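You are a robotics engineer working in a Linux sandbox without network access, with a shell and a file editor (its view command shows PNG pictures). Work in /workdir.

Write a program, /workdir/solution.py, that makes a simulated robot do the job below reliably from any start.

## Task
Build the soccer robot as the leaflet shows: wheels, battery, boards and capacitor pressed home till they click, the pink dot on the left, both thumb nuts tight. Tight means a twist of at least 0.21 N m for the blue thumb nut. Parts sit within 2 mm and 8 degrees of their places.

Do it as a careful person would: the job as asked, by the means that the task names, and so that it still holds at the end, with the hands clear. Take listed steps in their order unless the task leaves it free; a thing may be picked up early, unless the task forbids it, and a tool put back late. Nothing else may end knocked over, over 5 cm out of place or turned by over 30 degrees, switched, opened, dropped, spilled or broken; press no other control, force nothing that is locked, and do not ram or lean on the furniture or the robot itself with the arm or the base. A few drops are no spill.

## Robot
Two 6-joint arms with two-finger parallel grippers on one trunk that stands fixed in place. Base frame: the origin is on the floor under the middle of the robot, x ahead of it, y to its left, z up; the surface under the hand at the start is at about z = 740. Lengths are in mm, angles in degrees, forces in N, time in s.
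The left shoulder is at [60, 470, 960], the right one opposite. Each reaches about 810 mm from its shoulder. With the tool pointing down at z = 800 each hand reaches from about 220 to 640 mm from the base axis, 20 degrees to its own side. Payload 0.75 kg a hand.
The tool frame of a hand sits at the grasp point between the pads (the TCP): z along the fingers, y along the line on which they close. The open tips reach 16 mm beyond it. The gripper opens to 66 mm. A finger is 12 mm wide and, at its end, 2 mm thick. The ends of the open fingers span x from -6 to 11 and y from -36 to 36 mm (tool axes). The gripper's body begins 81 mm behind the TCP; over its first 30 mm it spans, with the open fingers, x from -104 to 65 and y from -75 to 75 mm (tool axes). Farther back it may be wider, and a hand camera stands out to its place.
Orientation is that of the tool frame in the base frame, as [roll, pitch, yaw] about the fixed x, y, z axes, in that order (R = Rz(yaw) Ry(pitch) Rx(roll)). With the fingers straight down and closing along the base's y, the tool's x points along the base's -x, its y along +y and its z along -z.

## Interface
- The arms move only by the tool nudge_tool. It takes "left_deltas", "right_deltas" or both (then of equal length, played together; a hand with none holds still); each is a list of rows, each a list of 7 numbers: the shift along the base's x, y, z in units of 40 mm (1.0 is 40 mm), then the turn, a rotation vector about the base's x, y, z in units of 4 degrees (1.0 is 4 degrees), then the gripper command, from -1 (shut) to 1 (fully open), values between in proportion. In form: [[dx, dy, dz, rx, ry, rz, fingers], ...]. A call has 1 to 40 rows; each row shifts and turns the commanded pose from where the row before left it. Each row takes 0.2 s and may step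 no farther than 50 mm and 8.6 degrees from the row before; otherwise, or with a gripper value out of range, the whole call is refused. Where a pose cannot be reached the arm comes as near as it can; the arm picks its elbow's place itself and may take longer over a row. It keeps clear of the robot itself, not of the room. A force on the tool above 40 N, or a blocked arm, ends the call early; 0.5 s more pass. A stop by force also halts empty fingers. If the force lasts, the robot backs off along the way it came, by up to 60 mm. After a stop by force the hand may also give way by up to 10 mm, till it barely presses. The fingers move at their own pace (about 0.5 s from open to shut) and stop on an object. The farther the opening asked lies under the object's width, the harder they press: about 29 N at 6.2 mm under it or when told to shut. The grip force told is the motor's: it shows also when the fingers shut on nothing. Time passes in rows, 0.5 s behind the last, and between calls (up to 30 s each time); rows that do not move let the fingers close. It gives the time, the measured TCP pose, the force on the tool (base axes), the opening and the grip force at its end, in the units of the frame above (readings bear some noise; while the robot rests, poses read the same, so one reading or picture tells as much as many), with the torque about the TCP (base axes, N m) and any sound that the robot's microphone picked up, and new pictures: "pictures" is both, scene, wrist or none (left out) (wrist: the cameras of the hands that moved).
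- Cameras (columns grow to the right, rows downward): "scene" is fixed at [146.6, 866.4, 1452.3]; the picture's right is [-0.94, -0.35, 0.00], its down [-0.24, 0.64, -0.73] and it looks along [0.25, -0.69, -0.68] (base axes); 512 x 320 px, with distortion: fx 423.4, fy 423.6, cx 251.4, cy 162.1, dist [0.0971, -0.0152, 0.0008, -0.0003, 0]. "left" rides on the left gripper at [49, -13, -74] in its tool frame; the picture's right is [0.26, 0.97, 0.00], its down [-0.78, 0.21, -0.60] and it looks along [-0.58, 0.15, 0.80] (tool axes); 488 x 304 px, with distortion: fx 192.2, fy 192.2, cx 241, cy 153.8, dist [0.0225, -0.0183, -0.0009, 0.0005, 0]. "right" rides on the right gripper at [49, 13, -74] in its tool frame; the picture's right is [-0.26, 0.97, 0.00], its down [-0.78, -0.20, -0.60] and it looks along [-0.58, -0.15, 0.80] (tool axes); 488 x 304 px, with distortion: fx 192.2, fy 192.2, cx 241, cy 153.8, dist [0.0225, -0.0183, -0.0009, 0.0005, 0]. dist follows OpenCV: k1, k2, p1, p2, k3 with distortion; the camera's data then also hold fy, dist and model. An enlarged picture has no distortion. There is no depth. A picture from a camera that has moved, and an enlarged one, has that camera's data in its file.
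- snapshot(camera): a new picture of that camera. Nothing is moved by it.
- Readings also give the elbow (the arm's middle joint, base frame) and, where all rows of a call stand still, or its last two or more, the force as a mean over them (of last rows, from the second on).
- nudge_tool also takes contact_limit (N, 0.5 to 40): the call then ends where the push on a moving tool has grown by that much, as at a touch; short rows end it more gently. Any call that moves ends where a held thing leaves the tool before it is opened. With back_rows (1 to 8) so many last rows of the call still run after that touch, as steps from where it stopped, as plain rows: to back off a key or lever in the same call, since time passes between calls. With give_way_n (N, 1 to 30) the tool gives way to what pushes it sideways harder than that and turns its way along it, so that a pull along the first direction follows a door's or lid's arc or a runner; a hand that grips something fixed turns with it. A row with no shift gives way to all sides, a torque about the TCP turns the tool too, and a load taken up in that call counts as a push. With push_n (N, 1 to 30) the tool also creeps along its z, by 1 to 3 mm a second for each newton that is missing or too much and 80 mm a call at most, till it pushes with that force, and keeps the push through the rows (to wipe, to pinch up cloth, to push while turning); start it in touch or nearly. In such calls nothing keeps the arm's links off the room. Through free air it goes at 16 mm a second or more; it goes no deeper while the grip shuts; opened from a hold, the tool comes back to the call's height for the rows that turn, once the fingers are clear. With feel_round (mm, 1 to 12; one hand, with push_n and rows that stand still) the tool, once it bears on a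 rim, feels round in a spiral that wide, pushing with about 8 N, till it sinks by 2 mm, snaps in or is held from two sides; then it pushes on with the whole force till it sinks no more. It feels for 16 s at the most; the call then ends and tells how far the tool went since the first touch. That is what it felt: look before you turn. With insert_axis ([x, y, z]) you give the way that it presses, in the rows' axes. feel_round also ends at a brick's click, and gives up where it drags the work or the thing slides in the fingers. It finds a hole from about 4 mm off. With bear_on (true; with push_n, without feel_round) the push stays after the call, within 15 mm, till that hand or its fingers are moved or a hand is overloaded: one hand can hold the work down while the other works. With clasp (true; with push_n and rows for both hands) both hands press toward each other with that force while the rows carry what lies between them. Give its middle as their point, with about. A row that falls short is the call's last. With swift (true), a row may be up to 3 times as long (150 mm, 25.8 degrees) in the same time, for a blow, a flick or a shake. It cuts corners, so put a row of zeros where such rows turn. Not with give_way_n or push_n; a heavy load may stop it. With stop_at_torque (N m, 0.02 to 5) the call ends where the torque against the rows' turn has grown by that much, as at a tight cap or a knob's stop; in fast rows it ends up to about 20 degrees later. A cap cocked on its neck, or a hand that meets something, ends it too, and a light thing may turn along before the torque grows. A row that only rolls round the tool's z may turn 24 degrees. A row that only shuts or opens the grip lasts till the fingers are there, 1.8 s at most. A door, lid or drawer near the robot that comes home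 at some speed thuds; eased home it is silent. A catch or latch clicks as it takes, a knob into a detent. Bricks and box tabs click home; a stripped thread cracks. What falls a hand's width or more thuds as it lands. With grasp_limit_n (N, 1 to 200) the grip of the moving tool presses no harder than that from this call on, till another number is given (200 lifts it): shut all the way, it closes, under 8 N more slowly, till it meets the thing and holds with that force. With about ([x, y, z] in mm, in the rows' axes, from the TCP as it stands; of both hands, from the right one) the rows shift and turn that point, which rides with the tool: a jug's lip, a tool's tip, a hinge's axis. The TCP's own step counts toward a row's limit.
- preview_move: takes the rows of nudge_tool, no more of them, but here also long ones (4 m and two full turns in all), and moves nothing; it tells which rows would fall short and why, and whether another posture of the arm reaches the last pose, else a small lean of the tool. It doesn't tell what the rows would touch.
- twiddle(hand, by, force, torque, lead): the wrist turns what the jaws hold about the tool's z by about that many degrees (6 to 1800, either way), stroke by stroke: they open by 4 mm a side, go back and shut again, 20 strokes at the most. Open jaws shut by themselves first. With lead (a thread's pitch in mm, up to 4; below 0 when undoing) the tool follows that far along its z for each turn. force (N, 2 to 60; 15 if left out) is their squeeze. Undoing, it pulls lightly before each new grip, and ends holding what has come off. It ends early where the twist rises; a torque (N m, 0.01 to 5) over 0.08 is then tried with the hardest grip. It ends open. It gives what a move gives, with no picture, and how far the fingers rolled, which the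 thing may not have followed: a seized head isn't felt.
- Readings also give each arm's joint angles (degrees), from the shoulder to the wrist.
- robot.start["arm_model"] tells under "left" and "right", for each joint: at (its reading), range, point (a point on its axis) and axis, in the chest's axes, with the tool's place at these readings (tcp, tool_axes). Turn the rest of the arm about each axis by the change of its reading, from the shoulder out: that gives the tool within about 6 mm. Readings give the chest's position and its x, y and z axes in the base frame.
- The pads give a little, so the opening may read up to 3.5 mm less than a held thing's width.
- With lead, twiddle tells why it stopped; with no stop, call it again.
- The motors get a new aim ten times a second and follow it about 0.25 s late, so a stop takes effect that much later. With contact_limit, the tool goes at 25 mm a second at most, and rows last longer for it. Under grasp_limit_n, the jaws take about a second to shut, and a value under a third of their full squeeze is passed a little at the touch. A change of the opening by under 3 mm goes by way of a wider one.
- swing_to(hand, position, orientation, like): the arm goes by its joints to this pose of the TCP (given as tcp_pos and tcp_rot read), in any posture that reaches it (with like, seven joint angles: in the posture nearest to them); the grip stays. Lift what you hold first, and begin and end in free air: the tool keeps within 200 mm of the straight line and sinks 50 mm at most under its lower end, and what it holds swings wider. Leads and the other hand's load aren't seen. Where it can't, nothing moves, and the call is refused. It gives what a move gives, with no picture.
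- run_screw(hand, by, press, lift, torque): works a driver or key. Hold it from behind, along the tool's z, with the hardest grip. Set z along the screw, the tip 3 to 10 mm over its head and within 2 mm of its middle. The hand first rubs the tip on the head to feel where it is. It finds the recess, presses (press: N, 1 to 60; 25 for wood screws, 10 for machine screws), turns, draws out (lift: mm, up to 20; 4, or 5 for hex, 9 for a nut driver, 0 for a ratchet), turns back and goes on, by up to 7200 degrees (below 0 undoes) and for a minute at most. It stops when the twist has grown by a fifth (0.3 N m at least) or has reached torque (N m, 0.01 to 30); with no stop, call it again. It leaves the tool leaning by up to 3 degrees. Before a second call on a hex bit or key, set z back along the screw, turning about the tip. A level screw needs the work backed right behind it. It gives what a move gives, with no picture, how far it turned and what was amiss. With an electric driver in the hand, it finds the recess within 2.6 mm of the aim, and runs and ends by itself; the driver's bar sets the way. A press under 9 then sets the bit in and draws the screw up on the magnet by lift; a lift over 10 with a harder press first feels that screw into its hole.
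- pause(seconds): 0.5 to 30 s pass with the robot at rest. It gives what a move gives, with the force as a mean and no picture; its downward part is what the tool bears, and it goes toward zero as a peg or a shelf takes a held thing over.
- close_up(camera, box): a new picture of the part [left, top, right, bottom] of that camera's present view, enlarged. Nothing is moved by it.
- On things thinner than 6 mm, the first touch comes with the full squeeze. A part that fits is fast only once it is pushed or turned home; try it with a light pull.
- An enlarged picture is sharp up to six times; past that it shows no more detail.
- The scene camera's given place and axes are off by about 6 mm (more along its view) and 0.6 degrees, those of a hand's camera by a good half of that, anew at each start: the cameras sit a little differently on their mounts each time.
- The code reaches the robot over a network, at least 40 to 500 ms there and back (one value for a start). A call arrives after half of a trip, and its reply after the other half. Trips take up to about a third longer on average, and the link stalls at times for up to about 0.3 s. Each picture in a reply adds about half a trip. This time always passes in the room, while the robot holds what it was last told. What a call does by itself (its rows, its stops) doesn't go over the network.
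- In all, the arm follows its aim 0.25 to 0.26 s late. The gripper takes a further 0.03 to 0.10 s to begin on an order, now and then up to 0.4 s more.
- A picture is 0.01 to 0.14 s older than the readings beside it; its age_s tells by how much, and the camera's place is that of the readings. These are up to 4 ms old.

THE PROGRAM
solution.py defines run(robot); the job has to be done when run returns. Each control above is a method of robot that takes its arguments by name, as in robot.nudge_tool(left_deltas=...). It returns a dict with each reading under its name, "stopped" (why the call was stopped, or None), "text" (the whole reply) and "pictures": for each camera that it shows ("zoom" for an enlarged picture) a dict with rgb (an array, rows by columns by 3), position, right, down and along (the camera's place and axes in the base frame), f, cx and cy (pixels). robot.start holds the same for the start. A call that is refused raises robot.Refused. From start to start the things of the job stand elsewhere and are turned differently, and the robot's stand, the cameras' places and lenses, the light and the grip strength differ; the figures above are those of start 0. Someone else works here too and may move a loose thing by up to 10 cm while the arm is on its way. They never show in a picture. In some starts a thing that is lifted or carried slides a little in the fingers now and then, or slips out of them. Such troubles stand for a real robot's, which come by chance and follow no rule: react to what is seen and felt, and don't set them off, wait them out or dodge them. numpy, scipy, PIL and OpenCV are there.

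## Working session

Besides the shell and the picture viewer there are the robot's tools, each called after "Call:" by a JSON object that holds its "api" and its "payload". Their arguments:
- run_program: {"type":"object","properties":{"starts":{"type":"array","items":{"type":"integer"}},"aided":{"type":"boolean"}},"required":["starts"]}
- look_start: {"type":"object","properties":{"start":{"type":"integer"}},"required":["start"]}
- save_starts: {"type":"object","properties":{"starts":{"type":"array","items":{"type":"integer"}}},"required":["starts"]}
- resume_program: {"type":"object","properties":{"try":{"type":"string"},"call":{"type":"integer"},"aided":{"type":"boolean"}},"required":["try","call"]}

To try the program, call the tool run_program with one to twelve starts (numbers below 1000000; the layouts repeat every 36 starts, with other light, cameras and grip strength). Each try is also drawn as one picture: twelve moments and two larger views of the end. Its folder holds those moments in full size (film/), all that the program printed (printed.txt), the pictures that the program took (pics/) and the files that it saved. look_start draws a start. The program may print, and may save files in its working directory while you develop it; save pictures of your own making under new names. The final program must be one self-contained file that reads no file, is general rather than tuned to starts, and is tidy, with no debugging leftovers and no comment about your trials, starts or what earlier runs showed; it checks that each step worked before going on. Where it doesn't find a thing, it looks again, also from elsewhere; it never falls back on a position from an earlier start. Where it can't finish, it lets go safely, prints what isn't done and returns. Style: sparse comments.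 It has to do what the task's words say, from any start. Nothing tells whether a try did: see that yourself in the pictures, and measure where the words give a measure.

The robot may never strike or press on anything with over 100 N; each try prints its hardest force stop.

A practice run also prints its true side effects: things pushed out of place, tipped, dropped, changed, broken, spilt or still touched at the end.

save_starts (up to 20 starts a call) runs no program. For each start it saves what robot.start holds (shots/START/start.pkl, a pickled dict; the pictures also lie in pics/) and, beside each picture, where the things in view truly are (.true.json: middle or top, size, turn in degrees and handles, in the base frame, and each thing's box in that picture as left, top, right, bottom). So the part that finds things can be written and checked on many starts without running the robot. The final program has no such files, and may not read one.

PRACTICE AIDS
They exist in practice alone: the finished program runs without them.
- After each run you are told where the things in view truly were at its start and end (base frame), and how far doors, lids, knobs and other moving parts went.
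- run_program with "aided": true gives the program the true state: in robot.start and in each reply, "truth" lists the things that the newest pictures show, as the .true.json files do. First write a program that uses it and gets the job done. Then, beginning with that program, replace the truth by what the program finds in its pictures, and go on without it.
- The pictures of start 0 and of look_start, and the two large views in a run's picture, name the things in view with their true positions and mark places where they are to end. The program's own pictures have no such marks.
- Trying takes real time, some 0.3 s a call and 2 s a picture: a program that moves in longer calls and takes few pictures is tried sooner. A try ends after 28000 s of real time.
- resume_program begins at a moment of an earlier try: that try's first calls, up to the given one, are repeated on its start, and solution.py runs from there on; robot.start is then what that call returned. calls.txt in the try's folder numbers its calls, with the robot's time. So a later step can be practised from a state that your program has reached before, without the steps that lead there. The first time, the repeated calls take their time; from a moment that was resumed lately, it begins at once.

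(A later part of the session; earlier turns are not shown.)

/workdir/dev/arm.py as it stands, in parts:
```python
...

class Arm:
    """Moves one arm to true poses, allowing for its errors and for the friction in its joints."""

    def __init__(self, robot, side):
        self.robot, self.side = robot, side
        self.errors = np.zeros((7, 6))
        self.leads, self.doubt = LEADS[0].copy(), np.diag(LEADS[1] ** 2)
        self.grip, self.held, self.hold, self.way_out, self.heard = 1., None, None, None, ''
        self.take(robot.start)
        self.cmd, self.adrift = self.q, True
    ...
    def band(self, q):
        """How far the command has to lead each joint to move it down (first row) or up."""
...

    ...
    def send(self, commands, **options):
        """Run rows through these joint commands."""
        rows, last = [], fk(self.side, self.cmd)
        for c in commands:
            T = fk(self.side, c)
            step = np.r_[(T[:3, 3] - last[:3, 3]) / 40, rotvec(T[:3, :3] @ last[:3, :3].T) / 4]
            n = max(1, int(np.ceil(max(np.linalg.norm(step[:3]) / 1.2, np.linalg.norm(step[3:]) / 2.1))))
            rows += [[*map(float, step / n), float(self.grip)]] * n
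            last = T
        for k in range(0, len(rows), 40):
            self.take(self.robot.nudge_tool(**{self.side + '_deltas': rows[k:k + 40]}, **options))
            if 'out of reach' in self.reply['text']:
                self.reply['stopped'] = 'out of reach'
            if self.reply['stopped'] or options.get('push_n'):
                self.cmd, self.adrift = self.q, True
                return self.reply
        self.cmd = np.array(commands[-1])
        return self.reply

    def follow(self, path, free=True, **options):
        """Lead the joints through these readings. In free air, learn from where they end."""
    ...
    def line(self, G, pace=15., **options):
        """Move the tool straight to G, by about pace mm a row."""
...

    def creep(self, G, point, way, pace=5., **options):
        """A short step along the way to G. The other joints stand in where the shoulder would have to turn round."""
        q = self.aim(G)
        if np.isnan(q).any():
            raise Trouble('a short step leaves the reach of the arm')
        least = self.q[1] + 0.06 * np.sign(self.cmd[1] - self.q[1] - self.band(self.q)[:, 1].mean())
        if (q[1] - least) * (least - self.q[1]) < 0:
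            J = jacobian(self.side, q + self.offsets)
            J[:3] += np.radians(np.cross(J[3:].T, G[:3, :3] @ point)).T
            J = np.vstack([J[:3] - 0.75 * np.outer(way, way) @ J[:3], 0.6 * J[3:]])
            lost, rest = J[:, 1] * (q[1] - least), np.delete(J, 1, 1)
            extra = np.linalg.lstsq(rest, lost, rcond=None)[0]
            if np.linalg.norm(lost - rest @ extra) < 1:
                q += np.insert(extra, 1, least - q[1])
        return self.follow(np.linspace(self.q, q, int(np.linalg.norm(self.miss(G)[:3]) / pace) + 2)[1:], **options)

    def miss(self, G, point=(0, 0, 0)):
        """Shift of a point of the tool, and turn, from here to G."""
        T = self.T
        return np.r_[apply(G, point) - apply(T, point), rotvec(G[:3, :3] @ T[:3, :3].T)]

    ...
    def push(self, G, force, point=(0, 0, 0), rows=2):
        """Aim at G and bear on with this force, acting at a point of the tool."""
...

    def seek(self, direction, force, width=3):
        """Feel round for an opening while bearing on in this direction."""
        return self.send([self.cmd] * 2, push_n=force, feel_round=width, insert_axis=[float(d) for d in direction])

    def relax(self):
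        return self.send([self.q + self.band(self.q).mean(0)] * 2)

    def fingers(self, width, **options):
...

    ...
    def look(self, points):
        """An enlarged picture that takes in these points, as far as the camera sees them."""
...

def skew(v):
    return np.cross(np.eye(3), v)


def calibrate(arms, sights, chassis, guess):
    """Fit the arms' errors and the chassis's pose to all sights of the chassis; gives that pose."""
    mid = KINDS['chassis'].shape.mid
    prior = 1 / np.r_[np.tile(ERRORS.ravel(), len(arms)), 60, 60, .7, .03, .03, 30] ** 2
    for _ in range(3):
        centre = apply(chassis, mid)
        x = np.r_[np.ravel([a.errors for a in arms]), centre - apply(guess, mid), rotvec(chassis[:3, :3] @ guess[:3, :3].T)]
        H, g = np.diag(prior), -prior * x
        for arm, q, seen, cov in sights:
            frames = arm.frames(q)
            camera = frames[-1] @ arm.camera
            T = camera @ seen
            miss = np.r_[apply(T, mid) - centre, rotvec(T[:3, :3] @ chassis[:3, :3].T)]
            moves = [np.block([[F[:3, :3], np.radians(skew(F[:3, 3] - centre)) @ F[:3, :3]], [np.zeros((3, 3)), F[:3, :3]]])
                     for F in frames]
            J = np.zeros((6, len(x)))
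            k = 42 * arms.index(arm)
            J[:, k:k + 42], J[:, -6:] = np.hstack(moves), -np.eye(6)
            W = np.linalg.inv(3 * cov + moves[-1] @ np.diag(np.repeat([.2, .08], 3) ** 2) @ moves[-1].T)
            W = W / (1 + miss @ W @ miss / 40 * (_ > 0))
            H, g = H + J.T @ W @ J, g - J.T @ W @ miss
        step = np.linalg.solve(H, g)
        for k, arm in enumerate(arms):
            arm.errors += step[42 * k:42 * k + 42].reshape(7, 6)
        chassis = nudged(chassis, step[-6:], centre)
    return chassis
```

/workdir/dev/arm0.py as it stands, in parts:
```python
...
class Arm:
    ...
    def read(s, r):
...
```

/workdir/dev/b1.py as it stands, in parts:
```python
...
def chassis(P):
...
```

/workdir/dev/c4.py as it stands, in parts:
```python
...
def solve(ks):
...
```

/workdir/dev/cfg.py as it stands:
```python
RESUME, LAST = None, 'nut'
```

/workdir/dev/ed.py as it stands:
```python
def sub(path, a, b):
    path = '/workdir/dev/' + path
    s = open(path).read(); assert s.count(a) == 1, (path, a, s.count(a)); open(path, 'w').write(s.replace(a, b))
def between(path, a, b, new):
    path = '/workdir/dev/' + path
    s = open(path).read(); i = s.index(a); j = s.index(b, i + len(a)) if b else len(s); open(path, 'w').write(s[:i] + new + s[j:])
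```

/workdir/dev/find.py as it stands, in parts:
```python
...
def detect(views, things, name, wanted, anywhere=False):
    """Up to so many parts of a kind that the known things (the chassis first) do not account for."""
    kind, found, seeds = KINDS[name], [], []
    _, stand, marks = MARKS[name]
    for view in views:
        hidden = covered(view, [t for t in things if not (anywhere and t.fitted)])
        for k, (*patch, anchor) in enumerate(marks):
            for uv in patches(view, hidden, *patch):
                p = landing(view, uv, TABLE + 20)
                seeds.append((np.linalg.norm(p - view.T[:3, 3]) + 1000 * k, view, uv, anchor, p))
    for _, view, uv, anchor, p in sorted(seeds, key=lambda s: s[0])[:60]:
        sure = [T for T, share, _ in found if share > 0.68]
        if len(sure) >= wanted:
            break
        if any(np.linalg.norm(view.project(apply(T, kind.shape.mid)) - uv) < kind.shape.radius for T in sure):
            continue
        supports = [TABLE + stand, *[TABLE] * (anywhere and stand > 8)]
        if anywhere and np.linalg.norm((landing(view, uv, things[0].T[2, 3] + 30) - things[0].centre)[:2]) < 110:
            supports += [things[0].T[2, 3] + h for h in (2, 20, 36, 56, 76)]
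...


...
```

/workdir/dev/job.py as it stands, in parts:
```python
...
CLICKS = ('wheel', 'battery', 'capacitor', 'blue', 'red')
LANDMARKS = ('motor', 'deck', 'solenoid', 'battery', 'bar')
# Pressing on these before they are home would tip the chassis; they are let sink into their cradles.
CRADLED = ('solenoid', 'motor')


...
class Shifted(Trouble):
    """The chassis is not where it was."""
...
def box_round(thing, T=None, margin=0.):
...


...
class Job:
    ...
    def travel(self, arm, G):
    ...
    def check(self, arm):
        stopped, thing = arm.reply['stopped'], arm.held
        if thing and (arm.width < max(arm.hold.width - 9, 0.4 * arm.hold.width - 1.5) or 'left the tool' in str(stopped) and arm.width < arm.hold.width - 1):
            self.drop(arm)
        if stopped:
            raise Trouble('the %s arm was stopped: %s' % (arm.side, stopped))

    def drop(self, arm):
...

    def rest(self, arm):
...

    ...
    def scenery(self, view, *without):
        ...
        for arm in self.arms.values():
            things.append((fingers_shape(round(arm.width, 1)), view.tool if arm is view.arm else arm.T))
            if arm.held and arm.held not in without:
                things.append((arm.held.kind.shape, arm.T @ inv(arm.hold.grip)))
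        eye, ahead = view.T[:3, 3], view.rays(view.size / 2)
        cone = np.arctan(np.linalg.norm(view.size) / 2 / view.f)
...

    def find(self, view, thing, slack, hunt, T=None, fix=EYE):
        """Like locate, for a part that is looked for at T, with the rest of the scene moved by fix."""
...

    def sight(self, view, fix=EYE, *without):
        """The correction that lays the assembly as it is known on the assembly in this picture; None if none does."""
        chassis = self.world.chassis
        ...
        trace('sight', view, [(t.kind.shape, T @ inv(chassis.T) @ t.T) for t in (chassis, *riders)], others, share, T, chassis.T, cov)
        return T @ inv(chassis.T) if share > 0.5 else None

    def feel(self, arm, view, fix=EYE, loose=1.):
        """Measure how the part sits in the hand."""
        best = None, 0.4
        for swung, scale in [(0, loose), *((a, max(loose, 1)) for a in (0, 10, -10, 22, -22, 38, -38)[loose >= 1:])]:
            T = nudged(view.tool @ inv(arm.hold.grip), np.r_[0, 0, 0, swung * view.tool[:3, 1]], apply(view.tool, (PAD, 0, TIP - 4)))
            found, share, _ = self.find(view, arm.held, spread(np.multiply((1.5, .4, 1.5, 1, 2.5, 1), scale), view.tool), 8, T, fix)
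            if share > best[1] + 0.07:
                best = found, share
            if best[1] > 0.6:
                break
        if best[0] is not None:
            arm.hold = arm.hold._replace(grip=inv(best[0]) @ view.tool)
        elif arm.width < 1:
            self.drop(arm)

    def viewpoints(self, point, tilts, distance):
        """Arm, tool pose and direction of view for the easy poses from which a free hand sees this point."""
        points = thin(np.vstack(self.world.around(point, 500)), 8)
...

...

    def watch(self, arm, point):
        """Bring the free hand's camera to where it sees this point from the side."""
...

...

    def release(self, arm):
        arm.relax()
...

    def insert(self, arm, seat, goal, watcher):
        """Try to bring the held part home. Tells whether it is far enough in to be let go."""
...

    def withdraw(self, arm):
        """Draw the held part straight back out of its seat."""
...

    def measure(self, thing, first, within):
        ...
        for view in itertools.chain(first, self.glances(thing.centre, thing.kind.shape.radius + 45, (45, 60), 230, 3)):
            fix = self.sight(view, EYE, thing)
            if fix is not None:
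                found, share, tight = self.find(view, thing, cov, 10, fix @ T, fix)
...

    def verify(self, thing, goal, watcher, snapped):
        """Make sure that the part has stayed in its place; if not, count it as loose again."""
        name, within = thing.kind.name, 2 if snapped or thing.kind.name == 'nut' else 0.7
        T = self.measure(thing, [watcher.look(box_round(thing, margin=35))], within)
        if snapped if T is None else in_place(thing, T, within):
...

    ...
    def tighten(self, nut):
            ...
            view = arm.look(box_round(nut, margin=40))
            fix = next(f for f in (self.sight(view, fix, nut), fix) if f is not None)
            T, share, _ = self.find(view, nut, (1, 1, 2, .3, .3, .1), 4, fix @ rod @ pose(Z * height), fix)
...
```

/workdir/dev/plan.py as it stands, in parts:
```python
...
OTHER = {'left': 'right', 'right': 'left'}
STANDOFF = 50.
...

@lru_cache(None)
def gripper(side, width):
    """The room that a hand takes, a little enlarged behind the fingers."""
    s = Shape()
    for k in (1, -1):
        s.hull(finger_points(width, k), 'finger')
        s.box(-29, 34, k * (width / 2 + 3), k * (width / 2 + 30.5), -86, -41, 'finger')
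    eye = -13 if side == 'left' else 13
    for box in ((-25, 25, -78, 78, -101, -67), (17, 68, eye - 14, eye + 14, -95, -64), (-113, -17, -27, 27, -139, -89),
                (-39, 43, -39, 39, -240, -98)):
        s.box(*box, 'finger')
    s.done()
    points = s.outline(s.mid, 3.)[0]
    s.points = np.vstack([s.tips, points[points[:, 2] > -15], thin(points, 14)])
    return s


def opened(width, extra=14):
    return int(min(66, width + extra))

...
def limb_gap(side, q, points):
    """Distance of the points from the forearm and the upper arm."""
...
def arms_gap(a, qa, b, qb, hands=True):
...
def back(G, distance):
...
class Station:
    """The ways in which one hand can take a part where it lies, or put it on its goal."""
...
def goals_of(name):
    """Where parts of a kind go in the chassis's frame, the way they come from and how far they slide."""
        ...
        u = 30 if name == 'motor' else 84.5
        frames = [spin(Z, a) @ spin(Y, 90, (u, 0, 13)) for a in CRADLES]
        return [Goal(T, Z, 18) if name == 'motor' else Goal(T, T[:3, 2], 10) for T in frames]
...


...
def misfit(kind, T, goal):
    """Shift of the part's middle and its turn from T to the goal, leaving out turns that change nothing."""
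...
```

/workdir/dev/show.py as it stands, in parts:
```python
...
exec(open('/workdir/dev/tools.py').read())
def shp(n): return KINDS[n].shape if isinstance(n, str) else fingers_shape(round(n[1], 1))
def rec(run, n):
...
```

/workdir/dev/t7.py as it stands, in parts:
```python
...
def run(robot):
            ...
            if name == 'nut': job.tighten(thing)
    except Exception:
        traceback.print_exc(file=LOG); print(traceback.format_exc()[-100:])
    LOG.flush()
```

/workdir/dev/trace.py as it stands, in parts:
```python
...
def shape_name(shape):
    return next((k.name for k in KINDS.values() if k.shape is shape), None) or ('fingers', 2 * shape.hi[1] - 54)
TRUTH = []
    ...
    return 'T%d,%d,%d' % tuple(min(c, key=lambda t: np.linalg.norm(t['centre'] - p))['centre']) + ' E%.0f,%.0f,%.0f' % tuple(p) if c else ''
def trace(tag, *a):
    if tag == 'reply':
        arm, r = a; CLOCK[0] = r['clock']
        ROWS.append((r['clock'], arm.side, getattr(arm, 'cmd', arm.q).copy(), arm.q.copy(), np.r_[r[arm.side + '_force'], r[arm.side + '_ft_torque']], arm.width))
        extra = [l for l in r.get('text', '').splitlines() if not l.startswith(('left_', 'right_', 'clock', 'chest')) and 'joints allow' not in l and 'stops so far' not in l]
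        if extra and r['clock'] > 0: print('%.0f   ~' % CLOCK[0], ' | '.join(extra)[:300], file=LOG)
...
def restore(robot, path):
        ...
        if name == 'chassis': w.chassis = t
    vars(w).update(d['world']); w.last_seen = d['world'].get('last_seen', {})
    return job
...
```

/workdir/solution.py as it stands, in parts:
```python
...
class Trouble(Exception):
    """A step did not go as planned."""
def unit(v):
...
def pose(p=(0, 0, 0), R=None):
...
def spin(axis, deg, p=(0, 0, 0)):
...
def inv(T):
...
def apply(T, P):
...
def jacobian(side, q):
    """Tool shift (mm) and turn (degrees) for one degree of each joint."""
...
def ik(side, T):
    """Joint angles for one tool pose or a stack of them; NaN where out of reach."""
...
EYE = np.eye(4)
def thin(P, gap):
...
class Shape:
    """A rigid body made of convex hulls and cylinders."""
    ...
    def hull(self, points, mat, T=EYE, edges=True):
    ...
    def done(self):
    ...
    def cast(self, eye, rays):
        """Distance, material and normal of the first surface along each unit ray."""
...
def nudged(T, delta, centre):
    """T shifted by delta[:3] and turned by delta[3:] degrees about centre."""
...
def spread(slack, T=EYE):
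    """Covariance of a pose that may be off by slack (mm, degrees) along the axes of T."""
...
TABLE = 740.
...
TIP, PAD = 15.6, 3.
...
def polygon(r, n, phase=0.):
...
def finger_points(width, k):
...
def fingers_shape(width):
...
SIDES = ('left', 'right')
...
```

```bash
cd /workdir && rm -rf dev_bak2 && cp -r dev dev_bak2 && cat > /tmp/e1.py <<'EOF'
exec(open('/workdir/dev/ed.py').read())
between('arm.py', "    def creep(self", "    def miss(self", '''    def leverage(self, q, point):
        """How one degree of each joint moves a point of the tool, and turns it."""
        J = jacobian(self.side, q + self.offsets)
        J[:3] += np.radians(np.cross(J[3:].T, self.T[:3, :3] @ point)).T
        return J

    def creep(self, G, point, way, pace=5., **options):
        """A short step along the way to G. The other joints stand in where the shoulder would have to turn round."""
        q, step = self.aim(G), self.miss(G, point)[:3]
        if np.isnan(q).any():
            raise Trouble('a short step leaves the reach of the arm')
        least = self.q[1] + 0.06 * np.sign(self.cmd[1] - self.q[1] - self.band(self.q)[:, 1].mean())
        if (q[1] - least) * (least - self.q[1]) < 0:
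            J = self.leverage(q, point)
            lost = J[:, 1] * (q[1] - least)
            extra = without_shoulder(J, way) @ lost
            lost -= J @ extra
            if abs(lost[:3] @ way) < 0.2 * abs(step @ way) + 0.4 and np.linalg.norm(np.cross(lost[:3], way)) < 0.4 and np.linalg.norm(lost[3:]) < 1.5:
                q += extra + np.eye(6)[1] * (least - q[1])
        return self.follow(np.linspace(self.q, q, int(np.linalg.norm(step) / pace) + 2)[1:], **options)

    def rock(self, G, point, way, radius):
        """Bear on toward G while a point of the tool circles across the way."""
        q, across = self.aim(G), np.linalg.svd(way[None])[2][1:]
        circle = np.vstack([polygon(0.6 * radius, 7), polygon(radius, 9), [[0, 0]]]) @ across
        return self.follow(q + circle @ without_shoulder(self.leverage(q, point), way)[:, :3].T, free=False)

''')
between('arm.py', "    def seek(self", "    def relax(self", "")
sub('arm.py', "class Arm:\n", '''def without_shoulder(J, way):
    """The joint turns that come nearest to a wanted move of the tool, above all across the way, while the shoulder rests."""
    weights = 0.6 * np.eye(6)
    weights[:3, :3] = np.eye(3) - 0.6 * np.outer(way, way)
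    A = weights @ J * (np.arange(6) != 1)
    return np.linalg.solve(A.T @ A + 0.01 * np.eye(6), A.T @ weights)


class Arm:
''')
sub('arm.py', "            if self.reply['stopped'] or options.get('push_n'):", "            if self.reply['stopped']:")
sub('arm.py', '''def skew(v):
    return np.cross(np.eye(3), v)
''', '''def carried(R, lever):
    """What a small shift and turn along the axes R does to a point that lies lever away."""
    return np.block([[R, np.radians(np.cross(np.eye(3), -lever)) @ R], [np.zeros((3, 3)), R]])
''')
sub('arm.py', '''            moves = [np.block([[F[:3, :3], np.radians(skew(F[:3, 3] - centre)) @ F[:3, :3]], [np.zeros((3, 3)), F[:3, :3]]])
                     for F in frames]
''', '''            moves = [carried(F[:3, :3], centre - F[:3, 3]) for F in frames]
''')
sub('plan.py', "(u, 0, 13))", "(u, 0, 14))")
sub('find.py', "*[TABLE] * (anywhere and stand > 8)]", "*[TABLE] * bool(anywhere and stand > 8)]")

sub('job.py', '''# Pressing on these before they are home would tip the chassis; they are let sink into their cradles.
CRADLED = ('solenoid', 'motor')
''', '''# How far short of its seat a part that does not click may be let go.
LET_GO = {'solenoid': 3, 'motor': 4, 'deck': 12, 'spacer': 45, 'bar': 10, 'nut': 6}
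''')
sub('job.py', '''        stopped, thing = arm.reply['stopped'], arm.held
''', '''        stopped, thing = arm.reply['stopped'], arm.held
        if arm.way_out and 'snap' in arm.heard:
            return
''')
sub('job.py', '''            things.append((fingers_shape(round(arm.width, 1)), view.tool if arm is view.arm else arm.T))
''', '''            things.append((fingers_shape(round(arm.width, 1)), view.tool if arm is view.arm else arm.T))
            if arm is not view.arm:
                things.append((palm(arm.side), arm.T))
''')
between('plan.py', "@lru_cache(None)\ndef gripper", "    s.done()\n    points = s.outline", '''@lru_cache(None)
def palm(side):
    s, eye = Shape(), -13 if side == 'left' else 13
    for box in ((-25, 25, -78, 78, -101, -67), (17, 68, eye - 14, eye + 14, -95, -64), (-113, -17, -27, 27, -139, -89),
                (-39, 43, -39, 39, -240, -98)):
        s.box(*box, 'finger')
    return s.done()


@lru_cache(None)
def gripper(side, width):
    """The room that a hand takes, a little enlarged behind the fingers."""
    s = Shape()
    for k in (1, -1):
        s.hull(finger_points(width, k), 'finger')
        s.box(-29, 34, k * (width / 2 + 3), k * (width / 2 + 30.5), -86, -41, 'finger')
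    for corners in palm(side).corners:
        s.hull(corners, 'finger')
''')
sub('job.py', '''        """The correction that lays the assembly as it is known on the assembly in this picture; None if none does."""''',
 '''        """The correction that lays the assembly as it is known on the one in this picture, or None, and its covariance."""''')
sub('job.py', "        return T @ inv(chassis.T) if share > 0.5 else None\n", "        return T @ inv(chassis.T) if share > 0.5 else None, cov\n")
between('job.py', "    def feel(self", "    def viewpoints(", '''    def feel(self, arm, view, fix=EYE, loose=1.):
        """Measure how the part sits in the hand. Gives the covariance of that."""
        best = None, 0.4, spread((2,) * 6)
        for swung, scale in [(0, loose), *((a, max(loose, 1)) for a in (0, 10, -10, 22, -22, 38, -38)[loose >= 1:])]:
            T = nudged(view.tool @ inv(arm.hold.grip), np.r_[0, 0, 0, swung * view.tool[:3, 1]], apply(view.tool, (PAD, 0, TIP - 4)))
            found = self.find(view, arm.held, spread(np.multiply((1.5, .4, 1.5, 1, 2.5, 1), scale), view.tool), 8, T, fix)
            if found[1] > best[1] + 0.07:
                best = found
            if best[1] > 0.6:
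                break
        if best[0] is not None:
            arm.hold = arm.hold._replace(grip=inv(best[0]) @ view.tool)
        elif arm.width < 1:
            self.drop(arm)
        return best[2]

''')
between('job.py', "    def watch(self", "    def release(self", '''    def watch(self, arm, seat, goal):
        """Bring the free hand's camera to where it sees the part enter from another side. Tells whether that worked."""
        kind, entry = arm.held.kind, pose(goal.way * (goal.stroke + 6)) @ seat
        G, point = entry @ arm.hold.grip, apply(entry, kind.shape.mid) - goal.way * kind.lead
        own = unit(point - (G @ arm.camera)[:3, 3])
        postures = [ik(arm.side, U) for U in (arm.T, seat @ arm.hold.grip, back(seat @ arm.hold.grip, STANDOFF))]
        marks = apply(inv(arm.hold.grip), thin(kind.points, kind.shape.radius / 3))
        options = []
        for distance in np.add((190, 245, 300), max(kind.shape.radius - 35, 0)):
            for cost, watcher, V, sight in self.viewpoints(point, (35, 50, 62), distance):
                eye = apply(inv(G), point - sight * distance)
                hidden = gripper(arm.side, round(arm.width)).cast(eye, unit(marks - eye))[0] < np.linalg.norm(marks - eye, axis=1)
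                options.append((cost + 5 * (own @ sight) ** 2 + 7 * hidden.mean() + distance / 70 + 3 * np.cross(sight, goal.way) @ np.cross(sight, goal.way) * (goal.way[2] > 0.9) * 0
                                + 3 * sight[2] ** 2 * (goal.way[2] < 0.5), V, sight * distance, hidden.mean()))
        for cost, V, sight, hid in sorted(options, key=lambda o: o[0])[:60]:
            q = ik(watcher.side, V)
            if all(arms_gap(watcher.side, q, arm.side, r) > 27 for r in postures) and limb_gap(arm.side, postures[0], np.linspace(point - sight, point, 12)) > 15:
                try:
                    self.travel(watcher, V)
                except Trouble:
                    continue
                trace('note', 'watch', cost, np.linalg.norm(sight), 100 * unit(sight), 100 * own, 100 * hid)
                watcher.send([watcher.cmd])
                return True
        return False

    def aim_at(self, arm, seat, goal, fixes):
        """Look at the part and its seat with the cameras in fixes. Gives the tool's pose at the seat and the part's leading point."""
        thing, kind, way = arm.held, arm.held.kind, goal.way
        T = arm.T @ inv(arm.hold.grip)
        centre = apply(T, kind.shape.mid)
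        height = np.clip((centre - apply(seat, kind.shape.mid)) @ way, 0, goal.stroke)
        entry, weights, misses = pose(way * height) @ seat, [], []
        for eye in fixes:
            view = eye.look(np.vstack([box_round(thing, T, 5), box_round(thing, seat, 38)]))
            fix, doubt = self.sight(view, fixes[eye])
            if eye is arm:
                cov = self.feel(arm, view, fixes[eye] if fix is None else fix, 0.5)
                seen = arm.T @ inv(arm.hold.grip)
            if fix is None:
                continue
            if eye is not arm:
                seen, share, cov = self.find(view, thing, (2.5, 2.5, 2.5, 1, 1, 1), 10, fix @ T, fix)
                if share < 0.45:
                    continue
            fixes[eye], T = fix, inv(fix) @ seen
            lever, sight = carried(np.eye(3), centre - self.world.chassis.centre), np.r_[centre - view.T[:3, 3], 0, 0, 0]
            weights.append(np.linalg.inv(2 * (cov + lever @ doubt @ lever.T) + spread([0.25] * 6) + np.outer(sight, sight) / 170 ** 2))
            misses.append(misfit(kind, T, entry))
        if not weights:
            raise Shifted('the chassis is not where it was')
        miss = np.linalg.solve(sum(weights), sum(W @ m for W, m in zip(weights, misses)))
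        trace('note', 'aim', miss, np.sqrt(np.diag(np.linalg.inv(sum(weights))))[:3], *[m - miss for m in misses if len(misses) > 1])
        G = pose(-way * height) @ nudged(arm.T, miss, apply(arm.T @ inv(arm.hold.grip), kind.shape.mid))
        return G, apply(inv(arm.hold.grip), kind.shape.mid) - kind.lead * way @ arm.T[:3, :3]

    def approach(self, arm, seat, goal, fixes):
        """Bring the part just before its seat, in one direction, so that the joints' friction does not turn round."""
        way, aside = goal.way, np.zeros(3)
        for attempt in range(3):
            for height in (12, 6, 2.5):
                if height > 3:
                    G, lead = self.aim_at(arm, seat, goal, fixes)
                arm.creep(pose(way * (goal.stroke + height) + aside) @ G, lead, way)
                self.check(arm)
                off = arm.miss(G, lead)[:3]
                left, off = -off @ way, off - way * (off @ way)
                aside = np.clip(aside + 0.35 * off * (height < 10), -1.5, 1.5)
                trace('note', 'near', left - goal.stroke, off, arm.miss(G, lead)[3:], arm.force)
                if left < goal.stroke + 3.5 and height < 10:
                    break
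            if np.linalg.norm(off) < 1.4 + 0.4 * attempt or attempt == 2:
                return pose(aside) @ G, lead
            arm.line(pose(way * (goal.stroke + 19)) @ G, pace=8)

    def slide(self, arm, G, lead, goal, rocks=()):
        """Lead the part toward its seat, rocking it by these amounts where it catches."""
        way, rocks = goal.way, list(rocks)
        left = aim = -arm.miss(G, lead)[:3] @ way
        while left > -1 and 'snap' not in arm.heard:
            step = 2.5 if left > goal.stroke - 8 or left < 8 or left - aim > 2 else min(9, left - 5)
            aim = max(min(aim, left) - step, left - max(step, 4.5), -4)
            arm.creep(pose(way * aim) @ G, lead, way, free=False)
            was, left = left, -arm.miss(G, lead)[:3] @ way
            trace('note', 'down', aim, left, arm.miss(pose(way * left) @ G, lead), arm.force, arm.heard)
            self.check(arm)
            if was - left < 0.9 and (left - aim > 3.2 or aim == -4):
                if left < 2.5 or not rocks:
                    return
                arm.rock(pose(way * aim) @ G, lead, way, rocks.pop(0))
                left = -arm.miss(G, lead)[:3] @ way
                trace('note', 'rocked', left, arm.miss(pose(way * left) @ G, lead), arm.force, arm.heard)
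                self.check(arm)

''')
sub('job.py', " + 3 * np.cross(sight, goal.way) @ np.cross(sight, goal.way) * (goal.way[2] > 0.9) * 0\n                                + 3", "\n                                + 3")
between('job.py', "    def insert(self", "    def withdraw(self", '''    def insert(self, arm, seat, goal, fixes):
        """Try to bring the held part home. Tells whether it is far enough in to be let go."""
        name, way, left = arm.held.kind.name, goal.way, np.inf
        G, lead = self.approach(arm, seat, goal, fixes)
        for rocks in ([1.3], [2.2], [1.5], []):
            self.slide(arm, G, lead, goal, rocks)
            if 'snap' in arm.heard:
                return True
            G, lead = self.aim_at(arm, seat, goal, fixes)
            was, left = left, -arm.miss(G, lead)[:3] @ way
            trace('note', 'left', left, arm.miss(pose(way * left) @ G, lead), arm.force, arm.heard)
            if np.linalg.norm(arm.miss(G)[3:]) > 7:
                return left < LET_GO.get(name, 0)
            if left < (goal.stroke - 5 if name in CLICKS else 1.5) or left > was - 0.8:
                break
        if name not in CLICKS or left > goal.stroke - 4:
            return left < LET_GO.get(name, 0)
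        for force in range(6, 13 if name == 'wheel' else 25, 3):
            arm.push(G, -way * force, lead)
            trace('note', 'push', force, arm.miss(G, lead), arm.force, arm.heard, arm.reply['stopped'])
            self.check(arm)
            if 'snap' in arm.heard:
                return True
        arm.relax()
        return 'snap' in arm.heard

    def put(self, arm, goal):
        thing, way, other = arm.held, goal.way, self.arms[OTHER[arm.side]]
        name = thing.kind.name
        place = min((Station(self.world, arm.side, thing, goal, arm.hold, askew).best(0) for askew in (False, True)), key=lambda h: h.cost)
        thing.failed.append(arm.hold)
        if not np.isfinite(place.cost):
            raise Trouble('the %s cannot be put on its place with this grip' % name)
        self.rest(other)
        self.travel(arm, pose(way * (goal.stroke + 32)) @ place.part @ arm.hold.grip)
        arm.heard = ''
        if not goal.final:
            self.feel(arm, arm.look(box_round(thing, arm.T @ inv(arm.hold.grip), 8)))
            G = place.part @ arm.hold.grip
            arm.line(pose(way * goal.stroke) @ G, pace=8)
            self.slide(arm, pose(-2 * way) @ G, np.zeros(3), goal)
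            thing.T, thing.slack, thing.failed = place.part, (4, 4, 1.5, .5, .5, 5), []
            return self.release(arm)
        above = pose(way * (goal.stroke + 21)) @ place.part
        arm.line(above @ arm.hold.grip, pace=8)
        self.check(arm)
        fixes = {eye: EYE for eye in [arm, other][:1 + self.watch(arm, place.part, goal)]}
        arm.way_out = way, apply(above, thing.kind.shape.mid)
        for twist, lift in ((0, 0.4), (4, 1.2), (-4, 0), (8, 0.8), (-8, 0))[:5 if name == 'capacitor' else 3]:
            if self.insert(arm, pose(Z * lift * (name == 'wheel')) @ place.part @ spin(Z, twist * (name == 'capacitor')), goal, fixes):
                break
            self.withdraw(arm)
        else:
            raise Trouble('the %s does not go in' % name)
        snapped, arm.way_out = 'snap' in arm.heard, None
        thing.T, thing.fitted = goal.T, True
        self.release(arm)
        self.verify(thing, goal, list(fixes)[::-1], snapped)

''')
sub('job.py', "            fix = self.sight(view, EYE, thing)\n", "            fix, _ = self.sight(view, EYE, thing)\n")
sub('job.py', "    def verify(self, thing, goal, watcher, snapped):", "    def verify(self, thing, goal, eyes, snapped):")
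sub('job.py', "[watcher.look(box_round(thing, margin=35))], within)", "(eye.look(box_round(thing, margin=35)) for eye in eyes), within)")
sub('job.py', "(self.sight(view, fix, nut), fix)", "(self.sight(view, fix, nut)[0], fix)")

sub('trace.py', "def trace(tag, *a):\n", '''class Enough(BaseException): pass
BEGUN, TROUBLES = time.time(), []
def trace(tag, *a):
    if tag == 'note' and a[0] == 'TROUBLE': TROUBLES.append(1)
    if tag == 'note' and a[0] == 'WAY' and len(TROUBLES) >= MOST or time.time() - BEGUN > CAP * 60: raise Enough()
''')
sub('trace.py', "        ROWS.append((r['clock'], arm.side, getattr(arm, 'cmd', arm.q).copy(), arm.q.copy(), np.r_[r[arm.side + '_force'], r[arm.side + '_ft_torque']], arm.width))\n", "")
sub('trace.py', "    vars(w).update(d['world']); w.last_seen", '''    for t in w.things:
        if t.fitted and t is not w.chassis: t.T = min((w.chassis.T @ g.T for g in goals_of(t.kind.name)), key=lambda T: np.linalg.norm(T[:3, 3] - t.T[:3, 3]))
    vars(w).update(d['world']); w.last_seen''')
sub('t7.py', "    except Exception:\n", "    except (Exception, Enough):\n")
EOF
python3 /tmp/e1.py && cat > go <<'EOF'
#!/bin/bash
# go LAST [RUN CALL]
cd /workdir; if [ -n "$2" ]; then R="'$(ls -d /workdir/runs/$2*)/s$(printf %04d $3).pkl'"; else R=None; fi
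echo "RESUME, LAST, MOST, CAP = $R, '$1', ${MOST:-4}, ${CAP:-70}" > dev/cfg.py; ./mk cfg.py t7.py
EOF
CAP=25 MOST=2 ./go deck 035_start2 308 && cat py dev/tools.py | head -30; python3 -m pyflakes solution.py 2>&1 | head
```

```text
#!/bin/bash
export OMP_NUM_THREADS=1 OPENBLAS_NUM_THREADS=1; exec python3 "$@"
import pickle, glob, sys, time, json
def trace(*a, **k): pass
for f in ('kin', 'vis', 'parts', 'arm', 'plan', 'find', 'job'):
    exec(compile(open(f'/workdir/dev/{f}.py').read(), f'/workdir/dev/{f}.py', 'exec'))
np.set_printoptions(precision=2, suppress=True, linewidth=200)

def overlay(view, things, k=2, others=(), text=''):
    im = cv2.resize(view.rgb[..., ::-1], None, fx=k, fy=k, interpolation=cv2.INTER_CUBIC)
    im = (255 * (im / 255.) ** 0.7).astype(np.uint8)
    for i, (shape, T) in enumerate(things):
        e = Edges(view, shape, T, list(others) + things[:i] + things[i + 1:], gap=3, most=3000)
        if not len(e.P): continue
        _, uv, _, off, q = e.search(T, 2., 1.)
        for p, o, qq in zip(uv, off, q):
            x, y = ((p + .5) * k - .5).round().astype(int)
            im[y:y + 1 + (k > 1), x:x + 1 + (k > 1)] = (0, 255, 0) if qq > .25 and abs(o) < 1.3 else (0, 0, 255)
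    cv2.putText(im, text, (3, 13), 0, 0.45, (0, 255, 255), 1)
    return im

def sheet(ims, cols, out='/workdir/v/m.png'):
    h = max(i.shape[0] for i in ims); w = max(i.shape[1] for i in ims)
    M = np.zeros(((len(ims) + cols - 1) // cols * h, cols * w, 3), np.uint8)
    for k, i in enumerate(ims): M[k // cols * h:k // cols * h + i.shape[0], k % cols * w:k % cols * w + i.shape[1]] = i
    cv2.imwrite(out, M)

def loadpic(path):
    d = json.load(open(path[:-4] + '.json')); d['rgb'] = cv2.imread(path)[..., ::-1].copy()
    return d
python3.13: No module named pyflakes
```

```bash
cd /workdir && cat > dev/lint.py <<'EOF'
import ast, builtins, symtable, sys, re
src = open(sys.argv[1]).read(); top = symtable.symtable(src, 'x', 'exec')
defined = {s.get_name() for s in top.get_symbols() if s.is_assigned() or s.is_imported() or s.is_namespace()} | set(dir(builtins))
def walk(t):
    for s in t.get_symbols():
        if s.is_global() and s.is_referenced() and s.get_name() not in defined: print('undefined', s.get_name(), 'in', t.get_name())
    for c in t.get_children(): walk(c)
walk(top)
tree = ast.parse(src)
names = [n.name for n in ast.walk(tree) if isinstance(n, (ast.FunctionDef, ast.ClassDef))] + [t.id for n in tree.body if isinstance(n, ast.Assign) for t in ast.walk(n.targets[0]) if isinstance(t, ast.Name)]
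print('unused:', [n for n in names if len(re.findall(r'\b%s\b' % n, src)) < 2 and not n.startswith('__')])
methods = {n.name for n in ast.walk(tree) if isinstance(n, ast.FunctionDef)} | {n.attr for n in ast.walk(tree) if isinstance(n, ast.Attribute) and isinstance(n.ctx, ast.Store)}
print('unknown attrs:', {n.attr for n in ast.walk(tree) if isinstance(n, ast.Attribute) and isinstance(n.value, ast.Name) and n.value.id in ('self', 'arm', 'world', 'thing', 'watcher', 'taker', 'giver', 'job') and n.attr not in methods})
EOF
cat > /tmp/e2.py <<'EOF'
exec(open('/workdir/dev/ed.py').read())
sub('trace.py', "None) or ('fingers',", "None) or next((('palm', s) for s in SIDES if palm(s) is shape), None) or ('fingers',")
sub('show.py', "if isinstance(n, str) else fingers_shape", "if isinstance(n, str) else palm(n[1]) if n[0] == 'palm' else fingers_shape")
EOF
python3 /tmp/e2.py; CAP=25 MOST=2 ./go deck 035_start2 308 && python3 dev/lint.py solution.py
```

```text
unused: ['overlay', 'PICS', 'ROWS']
unknown attrs: set()
```

Call:
{"api": "resume_program", "payload": {"try": "035_start2", "call": 308, "aided": true}}

```text
start 2: the program ran to its end; ended at 910 s after 195 calls; force stops 0; side effects: none; picture: runs/036_start2/film.png
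truly, at the start (base frame, mm): gear motor middle [518.0, 162.0, 774.0], turned 53.0 degrees; gear motor middle [595.0, 144.0, 774.0], turned 154.0 degrees; gear motor middle [274.0, 104.0, 774.0], turned -96.0 degrees; gear motor middle [274.0, -160.0, 774.0], turned -103.0 degrees; kicker solenoid middle [619.0, 392.0, 752.0], turned -87.0 degrees; green circuit deck middle [533.0, -285.0, 766.0], turned -90.0 degrees; black marker bar middle [314.0, -315.0, 756.0], turned -91.0 degrees; white spacer middle [331.0, -169.0, 760.0], turned -121.0 degrees; white spacer middle [584.0, -63.0, 760.0], turned 129.0 degrees; yellow robot wheel middle [363.0, 109.0, 748.0], turned -85.0 degrees; yellow robot wheel middle [313.0, 190.0, 748.0], turned -15.0 degrees; yellow robot wheel middle [343.0, 281.0, 748.0], turned 164.0 degrees; yellow robot wheel middle [597.0, 259.0, 748.0], turned -93.0 degrees; orange battery middle [555.0, -439.0, 753.0], turned 28.0 degrees; red driver board middle [394.0, -253.0, 768.0], turned -90.0 degrees; blue control board middle [394.0, -329.0, 768.0], turned -90.0 degrees
truly, at the end (base frame, mm): gear motor middle [413.0, -112.0, 789.0], turned -36.0 degrees; gear motor middle [495.0, -16.0, 788.0], turned -45.0 degrees; gear motor middle [495.0, -106.0, 788.0], turned 45.0 degrees; kicker solenoid middle [396.0, -60.0, 786.0], turned -91.0 degrees; green circuit deck middle [458.0, -60.0, 811.0], turned -90.0 degrees; black marker bar middle [314.0, -315.0, 756.0], turned -91.0 degrees; white spacer middle [331.0, -169.0, 760.0], turned -121.0 degrees; white spacer middle [584.0, -63.0, 760.0], turned 129.0 degrees; yellow robot wheel middle [515.0, -126.0, 788.0], turned -135.0 degrees; yellow robot wheel middle [516.0, 5.0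, 788.0], turned -45.0 degrees; yellow robot wheel middle [396.0, -136.0, 789.0], turned 144.0 degrees; yellow robot wheel middle [397.0, 16.0, 788.0], turned 35.0 degrees; orange battery middle [555.0, -439.0, 753.0], turned 28.0 degrees; red driver board middle [394.0, -253.0, 768.0], turned -90.0 degrees; blue control board middle [394.0, -329.0, 768.0], turned -90.0 degrees; black capacitor middle [371.0, -350.0, 751.0], turned 4.0 degrees
```

```bash
cd /workdir; ./sm 036_start2; W=190 ./tl 036_start2 0 9999 'sight\|find\|meet\|gripped\|taken' | head -90
```

```text
562:wheR(4.2) 587:wheR(1.2) [ok wheel 343]
625:wheL(4.4) 646:wheL(3.5) [ok wheel 373]
679:wheL(5.6) 706:wheL(1.4) [ok wheel 408]
743:wheL-hand(9.4) 767:wheL-hand(9.1) 798:wheR(4.0) [ok wheel 452]
831:decR(1.8) 854:decR(0.0) [ok deck 503]
562 WAY wheel right 4.2 True None [-0.6 0 -0.8 5.2 0 19.8]
587 WAY wheel right 1.2 True None [0.6 0.3 -0.8 -3.1 -1.3 20.7]
604 watch 3.5 190.0 [29.2 -81.2 -50.6] [-8.7 53.8 -83.8] 0.0
604 aim [-15.9 15.8 0.7 0.2 0.4 -0.4] [0.3 0.4 0.4] [0 -0.8 1.6 -0.2 -0.4 -0.1] [-0.2 0.8 0.2 0.3 0.2 0.3]
606 near 13.0 [-0.2 -0.2 1.2] [0.4 0.3 0.2] [14.8 4.2 -6.1]
606 aim [-8.9 8.7 2.2 0.1 0.3 0.2] [0.3 0.3 0.3] [-0.2 -0.4 0.4 -0.3 -0.5 -0.3] [-0.4 1.8 0.9 0.5 0.3 0.3]
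608 near 7.5 [0 0 1.1] [0.2 0.3 0.2] [15. 5.1 -6.3]
610 near 3.3 [-0.5 -0.5 0 ] [0.2 0.3 0.1] [15.3 4.2 -7.4]
611 down 10.8 10.9 [-0.4 -0.4 -0.3 0.3 0.2 -0.1] [15.3 4.6 -6.6] 
612 down 8.3 9.9 [-0.4 -0.4 -0.2 0.2 0.4 -0.2] [14.6 3.9 -6.5] 
613 down 5.8 6.5 [0 0 0.3 0.4 0.3 -0.4] [13.5 3.2 -6.7] 
614 down 3.3 4.6 [-0.1 -0.1 0.5 0.4 0.3 -0.4] [13.9 4.2 -5.6] 
615 down 0.8 2.6 [-0.4 -0.4 0.5 0.5 0.4 -0.2] [14.3 4.1 -6.2] 
616 down -1.7 1.4 [-0.2 -0.2 0.4 0.5 0.4 -0.1] [14.8 4.4 -6.2] 
617 down -3.1 0.9 [0.2 0.2 0.4 0.5 0.2 0 ] [13.3 3.9 -5.9] 
617 aim [-0.3 0.7 0.3 -0.1 0.1 -0.1] [0.2 0.3 0.3] [-0.2 -0.2 0.1 -0.1 -0.2 -0.3] [0 0.8 0.5 0.2 0 0.5]
617 left 1.1 [0.2 0.2 0.3 -0.1 0.1 -0.1] [13.3 3.9 -5.9] 
619 ~ heard: snap
619 push 6 [-0.4 0 0.4 -0.1 -0.3 0.1] [-0.4 -5.7 3.5] heard: snap None
625 after [1.1 -1.7 -0.6 -0.4 -0.4 0.1] [0.3 0.5 0.4 0.5 0.5 0.5]
625 SAVED wheel call 343
625 WAY wheel left 4.4 True None [0.6 0 -0.8 -9.8 0 16. ]
646 WAY wheel left 3.5 True None [0.5 0.4 -0.8 -7.8 -5.9 14.3]
662 watch 4.6 190.0 [26.7 91.1 -31.4] [59.9 -77.6 -19.6] 3.0
663 aim [11.7 -17.5 1.8 0.2 0.1 -0.5] [0.4 0.8 0.4] [0.1 -0.4 -0.7 0 0 0 ] [0 -0.1 0.1 0 0 0 ]
665 near 11.8 [-0.6 -0.4 1.7] [-0.1 0.5 0.1] [-4.8 6.9 3.4]
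665 aim [6.7 -10.2 1.3 0.1 0.1 -0.2] [0.4 0.7 0.4] [-0.1 0 -0.7 0.1 0.1 -0.1] [-0.3 -1.1 0.5 0 0 0.1]
668 near 5.4 [-1.2 -0.8 1.2] [0.1 0 -0.1] [-5.4 6.8 3.6]
668 near 2.5 [-0.8 -0.5 0.1] [0.2 0 -0.1] [-5.2 7.7 3.2]
670 down 10.0 10.3 [-1.2 -0.8 1. -0.2 0.3 -0.2] [-5.2 7.3 2.8] 
671 down 7.5 7.8 [-1. -0.7 1.2 -0.3 0.3 -0.2] [-5.6 7.3 3.1] 
672 down 5.0 4.9 [0.5 0.3 0.8 -0.2 0 0.2] [-4.9 6.5 3.8] 
673 down 2.4 2.7 [0.4 0.3 0.8 -0.2 -0.1 0.4] [-6.3 7.1 3. ] 
674 ~ heard: snap
674 down -0.1 -0.3 [-0.4 -0.2 1.2 0 0.3 0 ] [-6.9 9.5 5.8] heard: snap
679 after [-0.5 0.7 0 0.4 0.3 0.2] [0.3 0.6 0.3 0.7 0.4 0.5]
679 SAVED wheel call 373
679 WAY wheel left 5.6 True None [-0.8 0 -0.6 7. 0 18.8]
706 WAY wheel left 1.4 True None [0.5 0.6 -0.6 -4.6 -5.7 17.6]
723 watch 4.0 190.0 [9.8 85.8 -50.4] [29.3 -66.7 -68.5] 4.0
724 aim [-13.8 -17.6 0.7 -0.2 0.3 0.1] [0.3 0.4 0.3] [0.2 1.3 1.8 0.3 -0.3 0.1] [-0.3 -0.3 0 0 0 -0.2]
726 near 12.6 [0 0 -0.4] [-0.3 0.1 0 ] [10.5 -4.5 -5.4]
726 aim [-8.9 -8.3 0.7 0.1 0 -0.1] [0.3 0.4 0.3] [-0.3 0.7 0.8 0.2 -0.3 0.1] [0 -1. 0.5 -0.2 0.1 -0.3]
728 near 6.3 [0.3 -0.3 1.3] [-0.1 0.2 0 ] [11.8 -6.9 -7.3]
730 near 2.7 [0.1 -0.1 0.5] [-0.2 0.2 0.1] [14.4 -8.1 -8.3]
730 down 10.2 11.0 [0.2 -0.2 1.7 -0.3 0.1 -0.1] [11.5 -5.4 -6.1] 
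732 down 7.7 8.0 [0.5 -0.5 1. -0.3 0.1 -0.1] [13.6 -7.6 -6.6] 
733 down 5.2 5.3 [0 0 1.1 -0.3 0.1 -0.1] [14.6 -8.1 -6.9] 
734 down 2.7 2.6 [0.5 -0.5 1. -0.2 0 0.1] [2.1 -2.3 -4.1] 
735 down 0.1 1.9 [0.2 -0.2 0.9 -0.4 0.2 0.1] [11.1 -5.9 -7.1] 
736 down -2.4 1.6 [0.2 -0.2 1. -0.4 0.1 -0.2] [14.9 -7.6 -7.5] 
736 aim [-0.7 -0.4 0.3 -0.1 0.1 -0.2] [0.2 0.3 0.3] [-0.3 0.4 0.4 0 -0.1 0.2] [0.1 -0.3 0.1 0 -0.1 -0.4]
736 left 1.4 [-0.2 0.2 0.3 -0.1 0.1 -0.2] [14.9 -7.6 -7.5] 
738 ~ heard: snap
738 push 6 [0.4 0.3 0 0.1 -0.3 -0.1] [7.1 1.3 0.4] heard: snap None
743 after [0.4 0.7 0.3 0.2 -0.2 0.3] [0.3 0.4 0.3 0.5 0.4 0.4]
743 SAVED wheel call 408
743 WAY wheel left 9.4 None right [0 0 -1. 3. 0 18.1]
767 WAY wheel left 9.1 None right [0 0 -1. 2.5 -2.1 17.5]
798 WAY wheel right 4.0 True None [-0.8 -0.6 0 8.8 6.4 5. ]
813 watch 5.0 300.0 [17.3 -93.3 -31.6] [69. 16.6 -70.4] 3.0
813 aim [10.3 16.2 0.6 -0.5 0.3 -0.4] [0.3 0.3 0.3] [0.1 0 -0.1 -0.1 0.1 0.1] [-0.2 1.1 0.3 0.1 0 -0.2]
816 near 12.4 [0.5 -0.3 -0.6] [-0.3 -0.2 -0.1] [-4.5 -7.2 2.2]
816 aim [7.7 9.7 -0.8 -0.1 0 0 ] [0.3 0.3 0.3] [0 -0.1 0.3 -0.1 0.1 0 ] [-0.3 1.4 0.3 0.1 -0.1 -0.2]
818 near 5.8 [0.1 -0.1 -0.7] [-0.2 0.1 0 ] [-5. -7.2 2. ]
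819 near 2.2 [-0.4 0.3 0.2] [-0.2 0 0 ] [-4.9 -7. 1.2]
820 down 9.7 9.8 [-0.3 0.2 -0.2 -0.2 0 0.3] [-3.8 -7.7 1.6] 
821 down 7.2 7.6 [0 0 -0.1 -0.2 0 0.3] [-4.7 -8.2 0.7] 
822 down 4.7 5.1 [-0.1 0 -0.5 -0.1 0 0.3] [-5.5 -7.9 1.1] 
823 down 2.2 2.7 [-0.1 0.1 -0.3 -0.2 0 0.1] [-5.1 -7.5 2.2] 
824 down -0.3 1.0 [0 0 0 -0.1 0.1 0.1] [-5.4 -8.9 1.3] 
825 ~ heard: snap
825 down -2.8 -0.6 [-0.3 0.2 0.6 0.1 0 0.1] [-7.3 -10.9 3.7] heard: snap
831 after [0 -2.6 -0.8 0.4 -0.3 0.6] [0.5 1.6 0.5 1. 0.6 0.8]
831 after [-0.1 0.2 0.3 0.2 -0.2 0.2] [0.3 0.3 0.4 0.4 0.4 0.4]
831 SAVED wheel call 452
831 WAY deck right 1.8 True None [0 0.2 -1. 5. 20 17.4]
854 WAY deck right 0.0 True None [0 0.2 -1. 5. 19.1 16.9]
871 watch 3.7 244.1 [93.7 14.7 -31.6] [-11.1 -47.1 -87.5] 2.6
872 aim [0.5 0.8 -19.9 0.2 -0.4 -0.3] [2.4 1. 1.3]
874 near 13.9 [-0.1 0.5 0 ] [0.2 0.1 -0.2] [10.8 11.5 -0.2]
874 aim [-0.3 1.1 -14.4 0.3 0.1 -0.2] [2.5 1.1 1.3]
876 near 8.1 [0.9 0.5 0 ] [0.1 0.2 -0.4] [8.5 8.4 -2.2]
877 near 1.0 [-0.4 1.8 0 ] [-0.1 0.3 0 ] [12.3 13.6 -0.9]
879 aim [-0.8 0.6 -20.1 -0.1 0 -0.2] [2.5 1.1 1.3]
880 near 15.0 [-0.3 0.7 0 ] [0.1 0.2 -0.1] [5.9 6. -2.7]
880 aim [-0.1 0.6 -14.8 0.2 0.2 -0.2] [2.5 1.1 1.3]
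883 near 5.3 [0.2 0.3 0 ] [0 0.4 0 ] [12. 12.7 -0.4]
884 near 5.0 [-0.3 -0.1 0 ] [-0.2 0.5 -0.1] [9. 10.5 -0.9]
885 down 71.0 72.5 [-0.3 0.8 0 -0.1 0.5 -0.1] [11.3 12.1 -1.6] 
```

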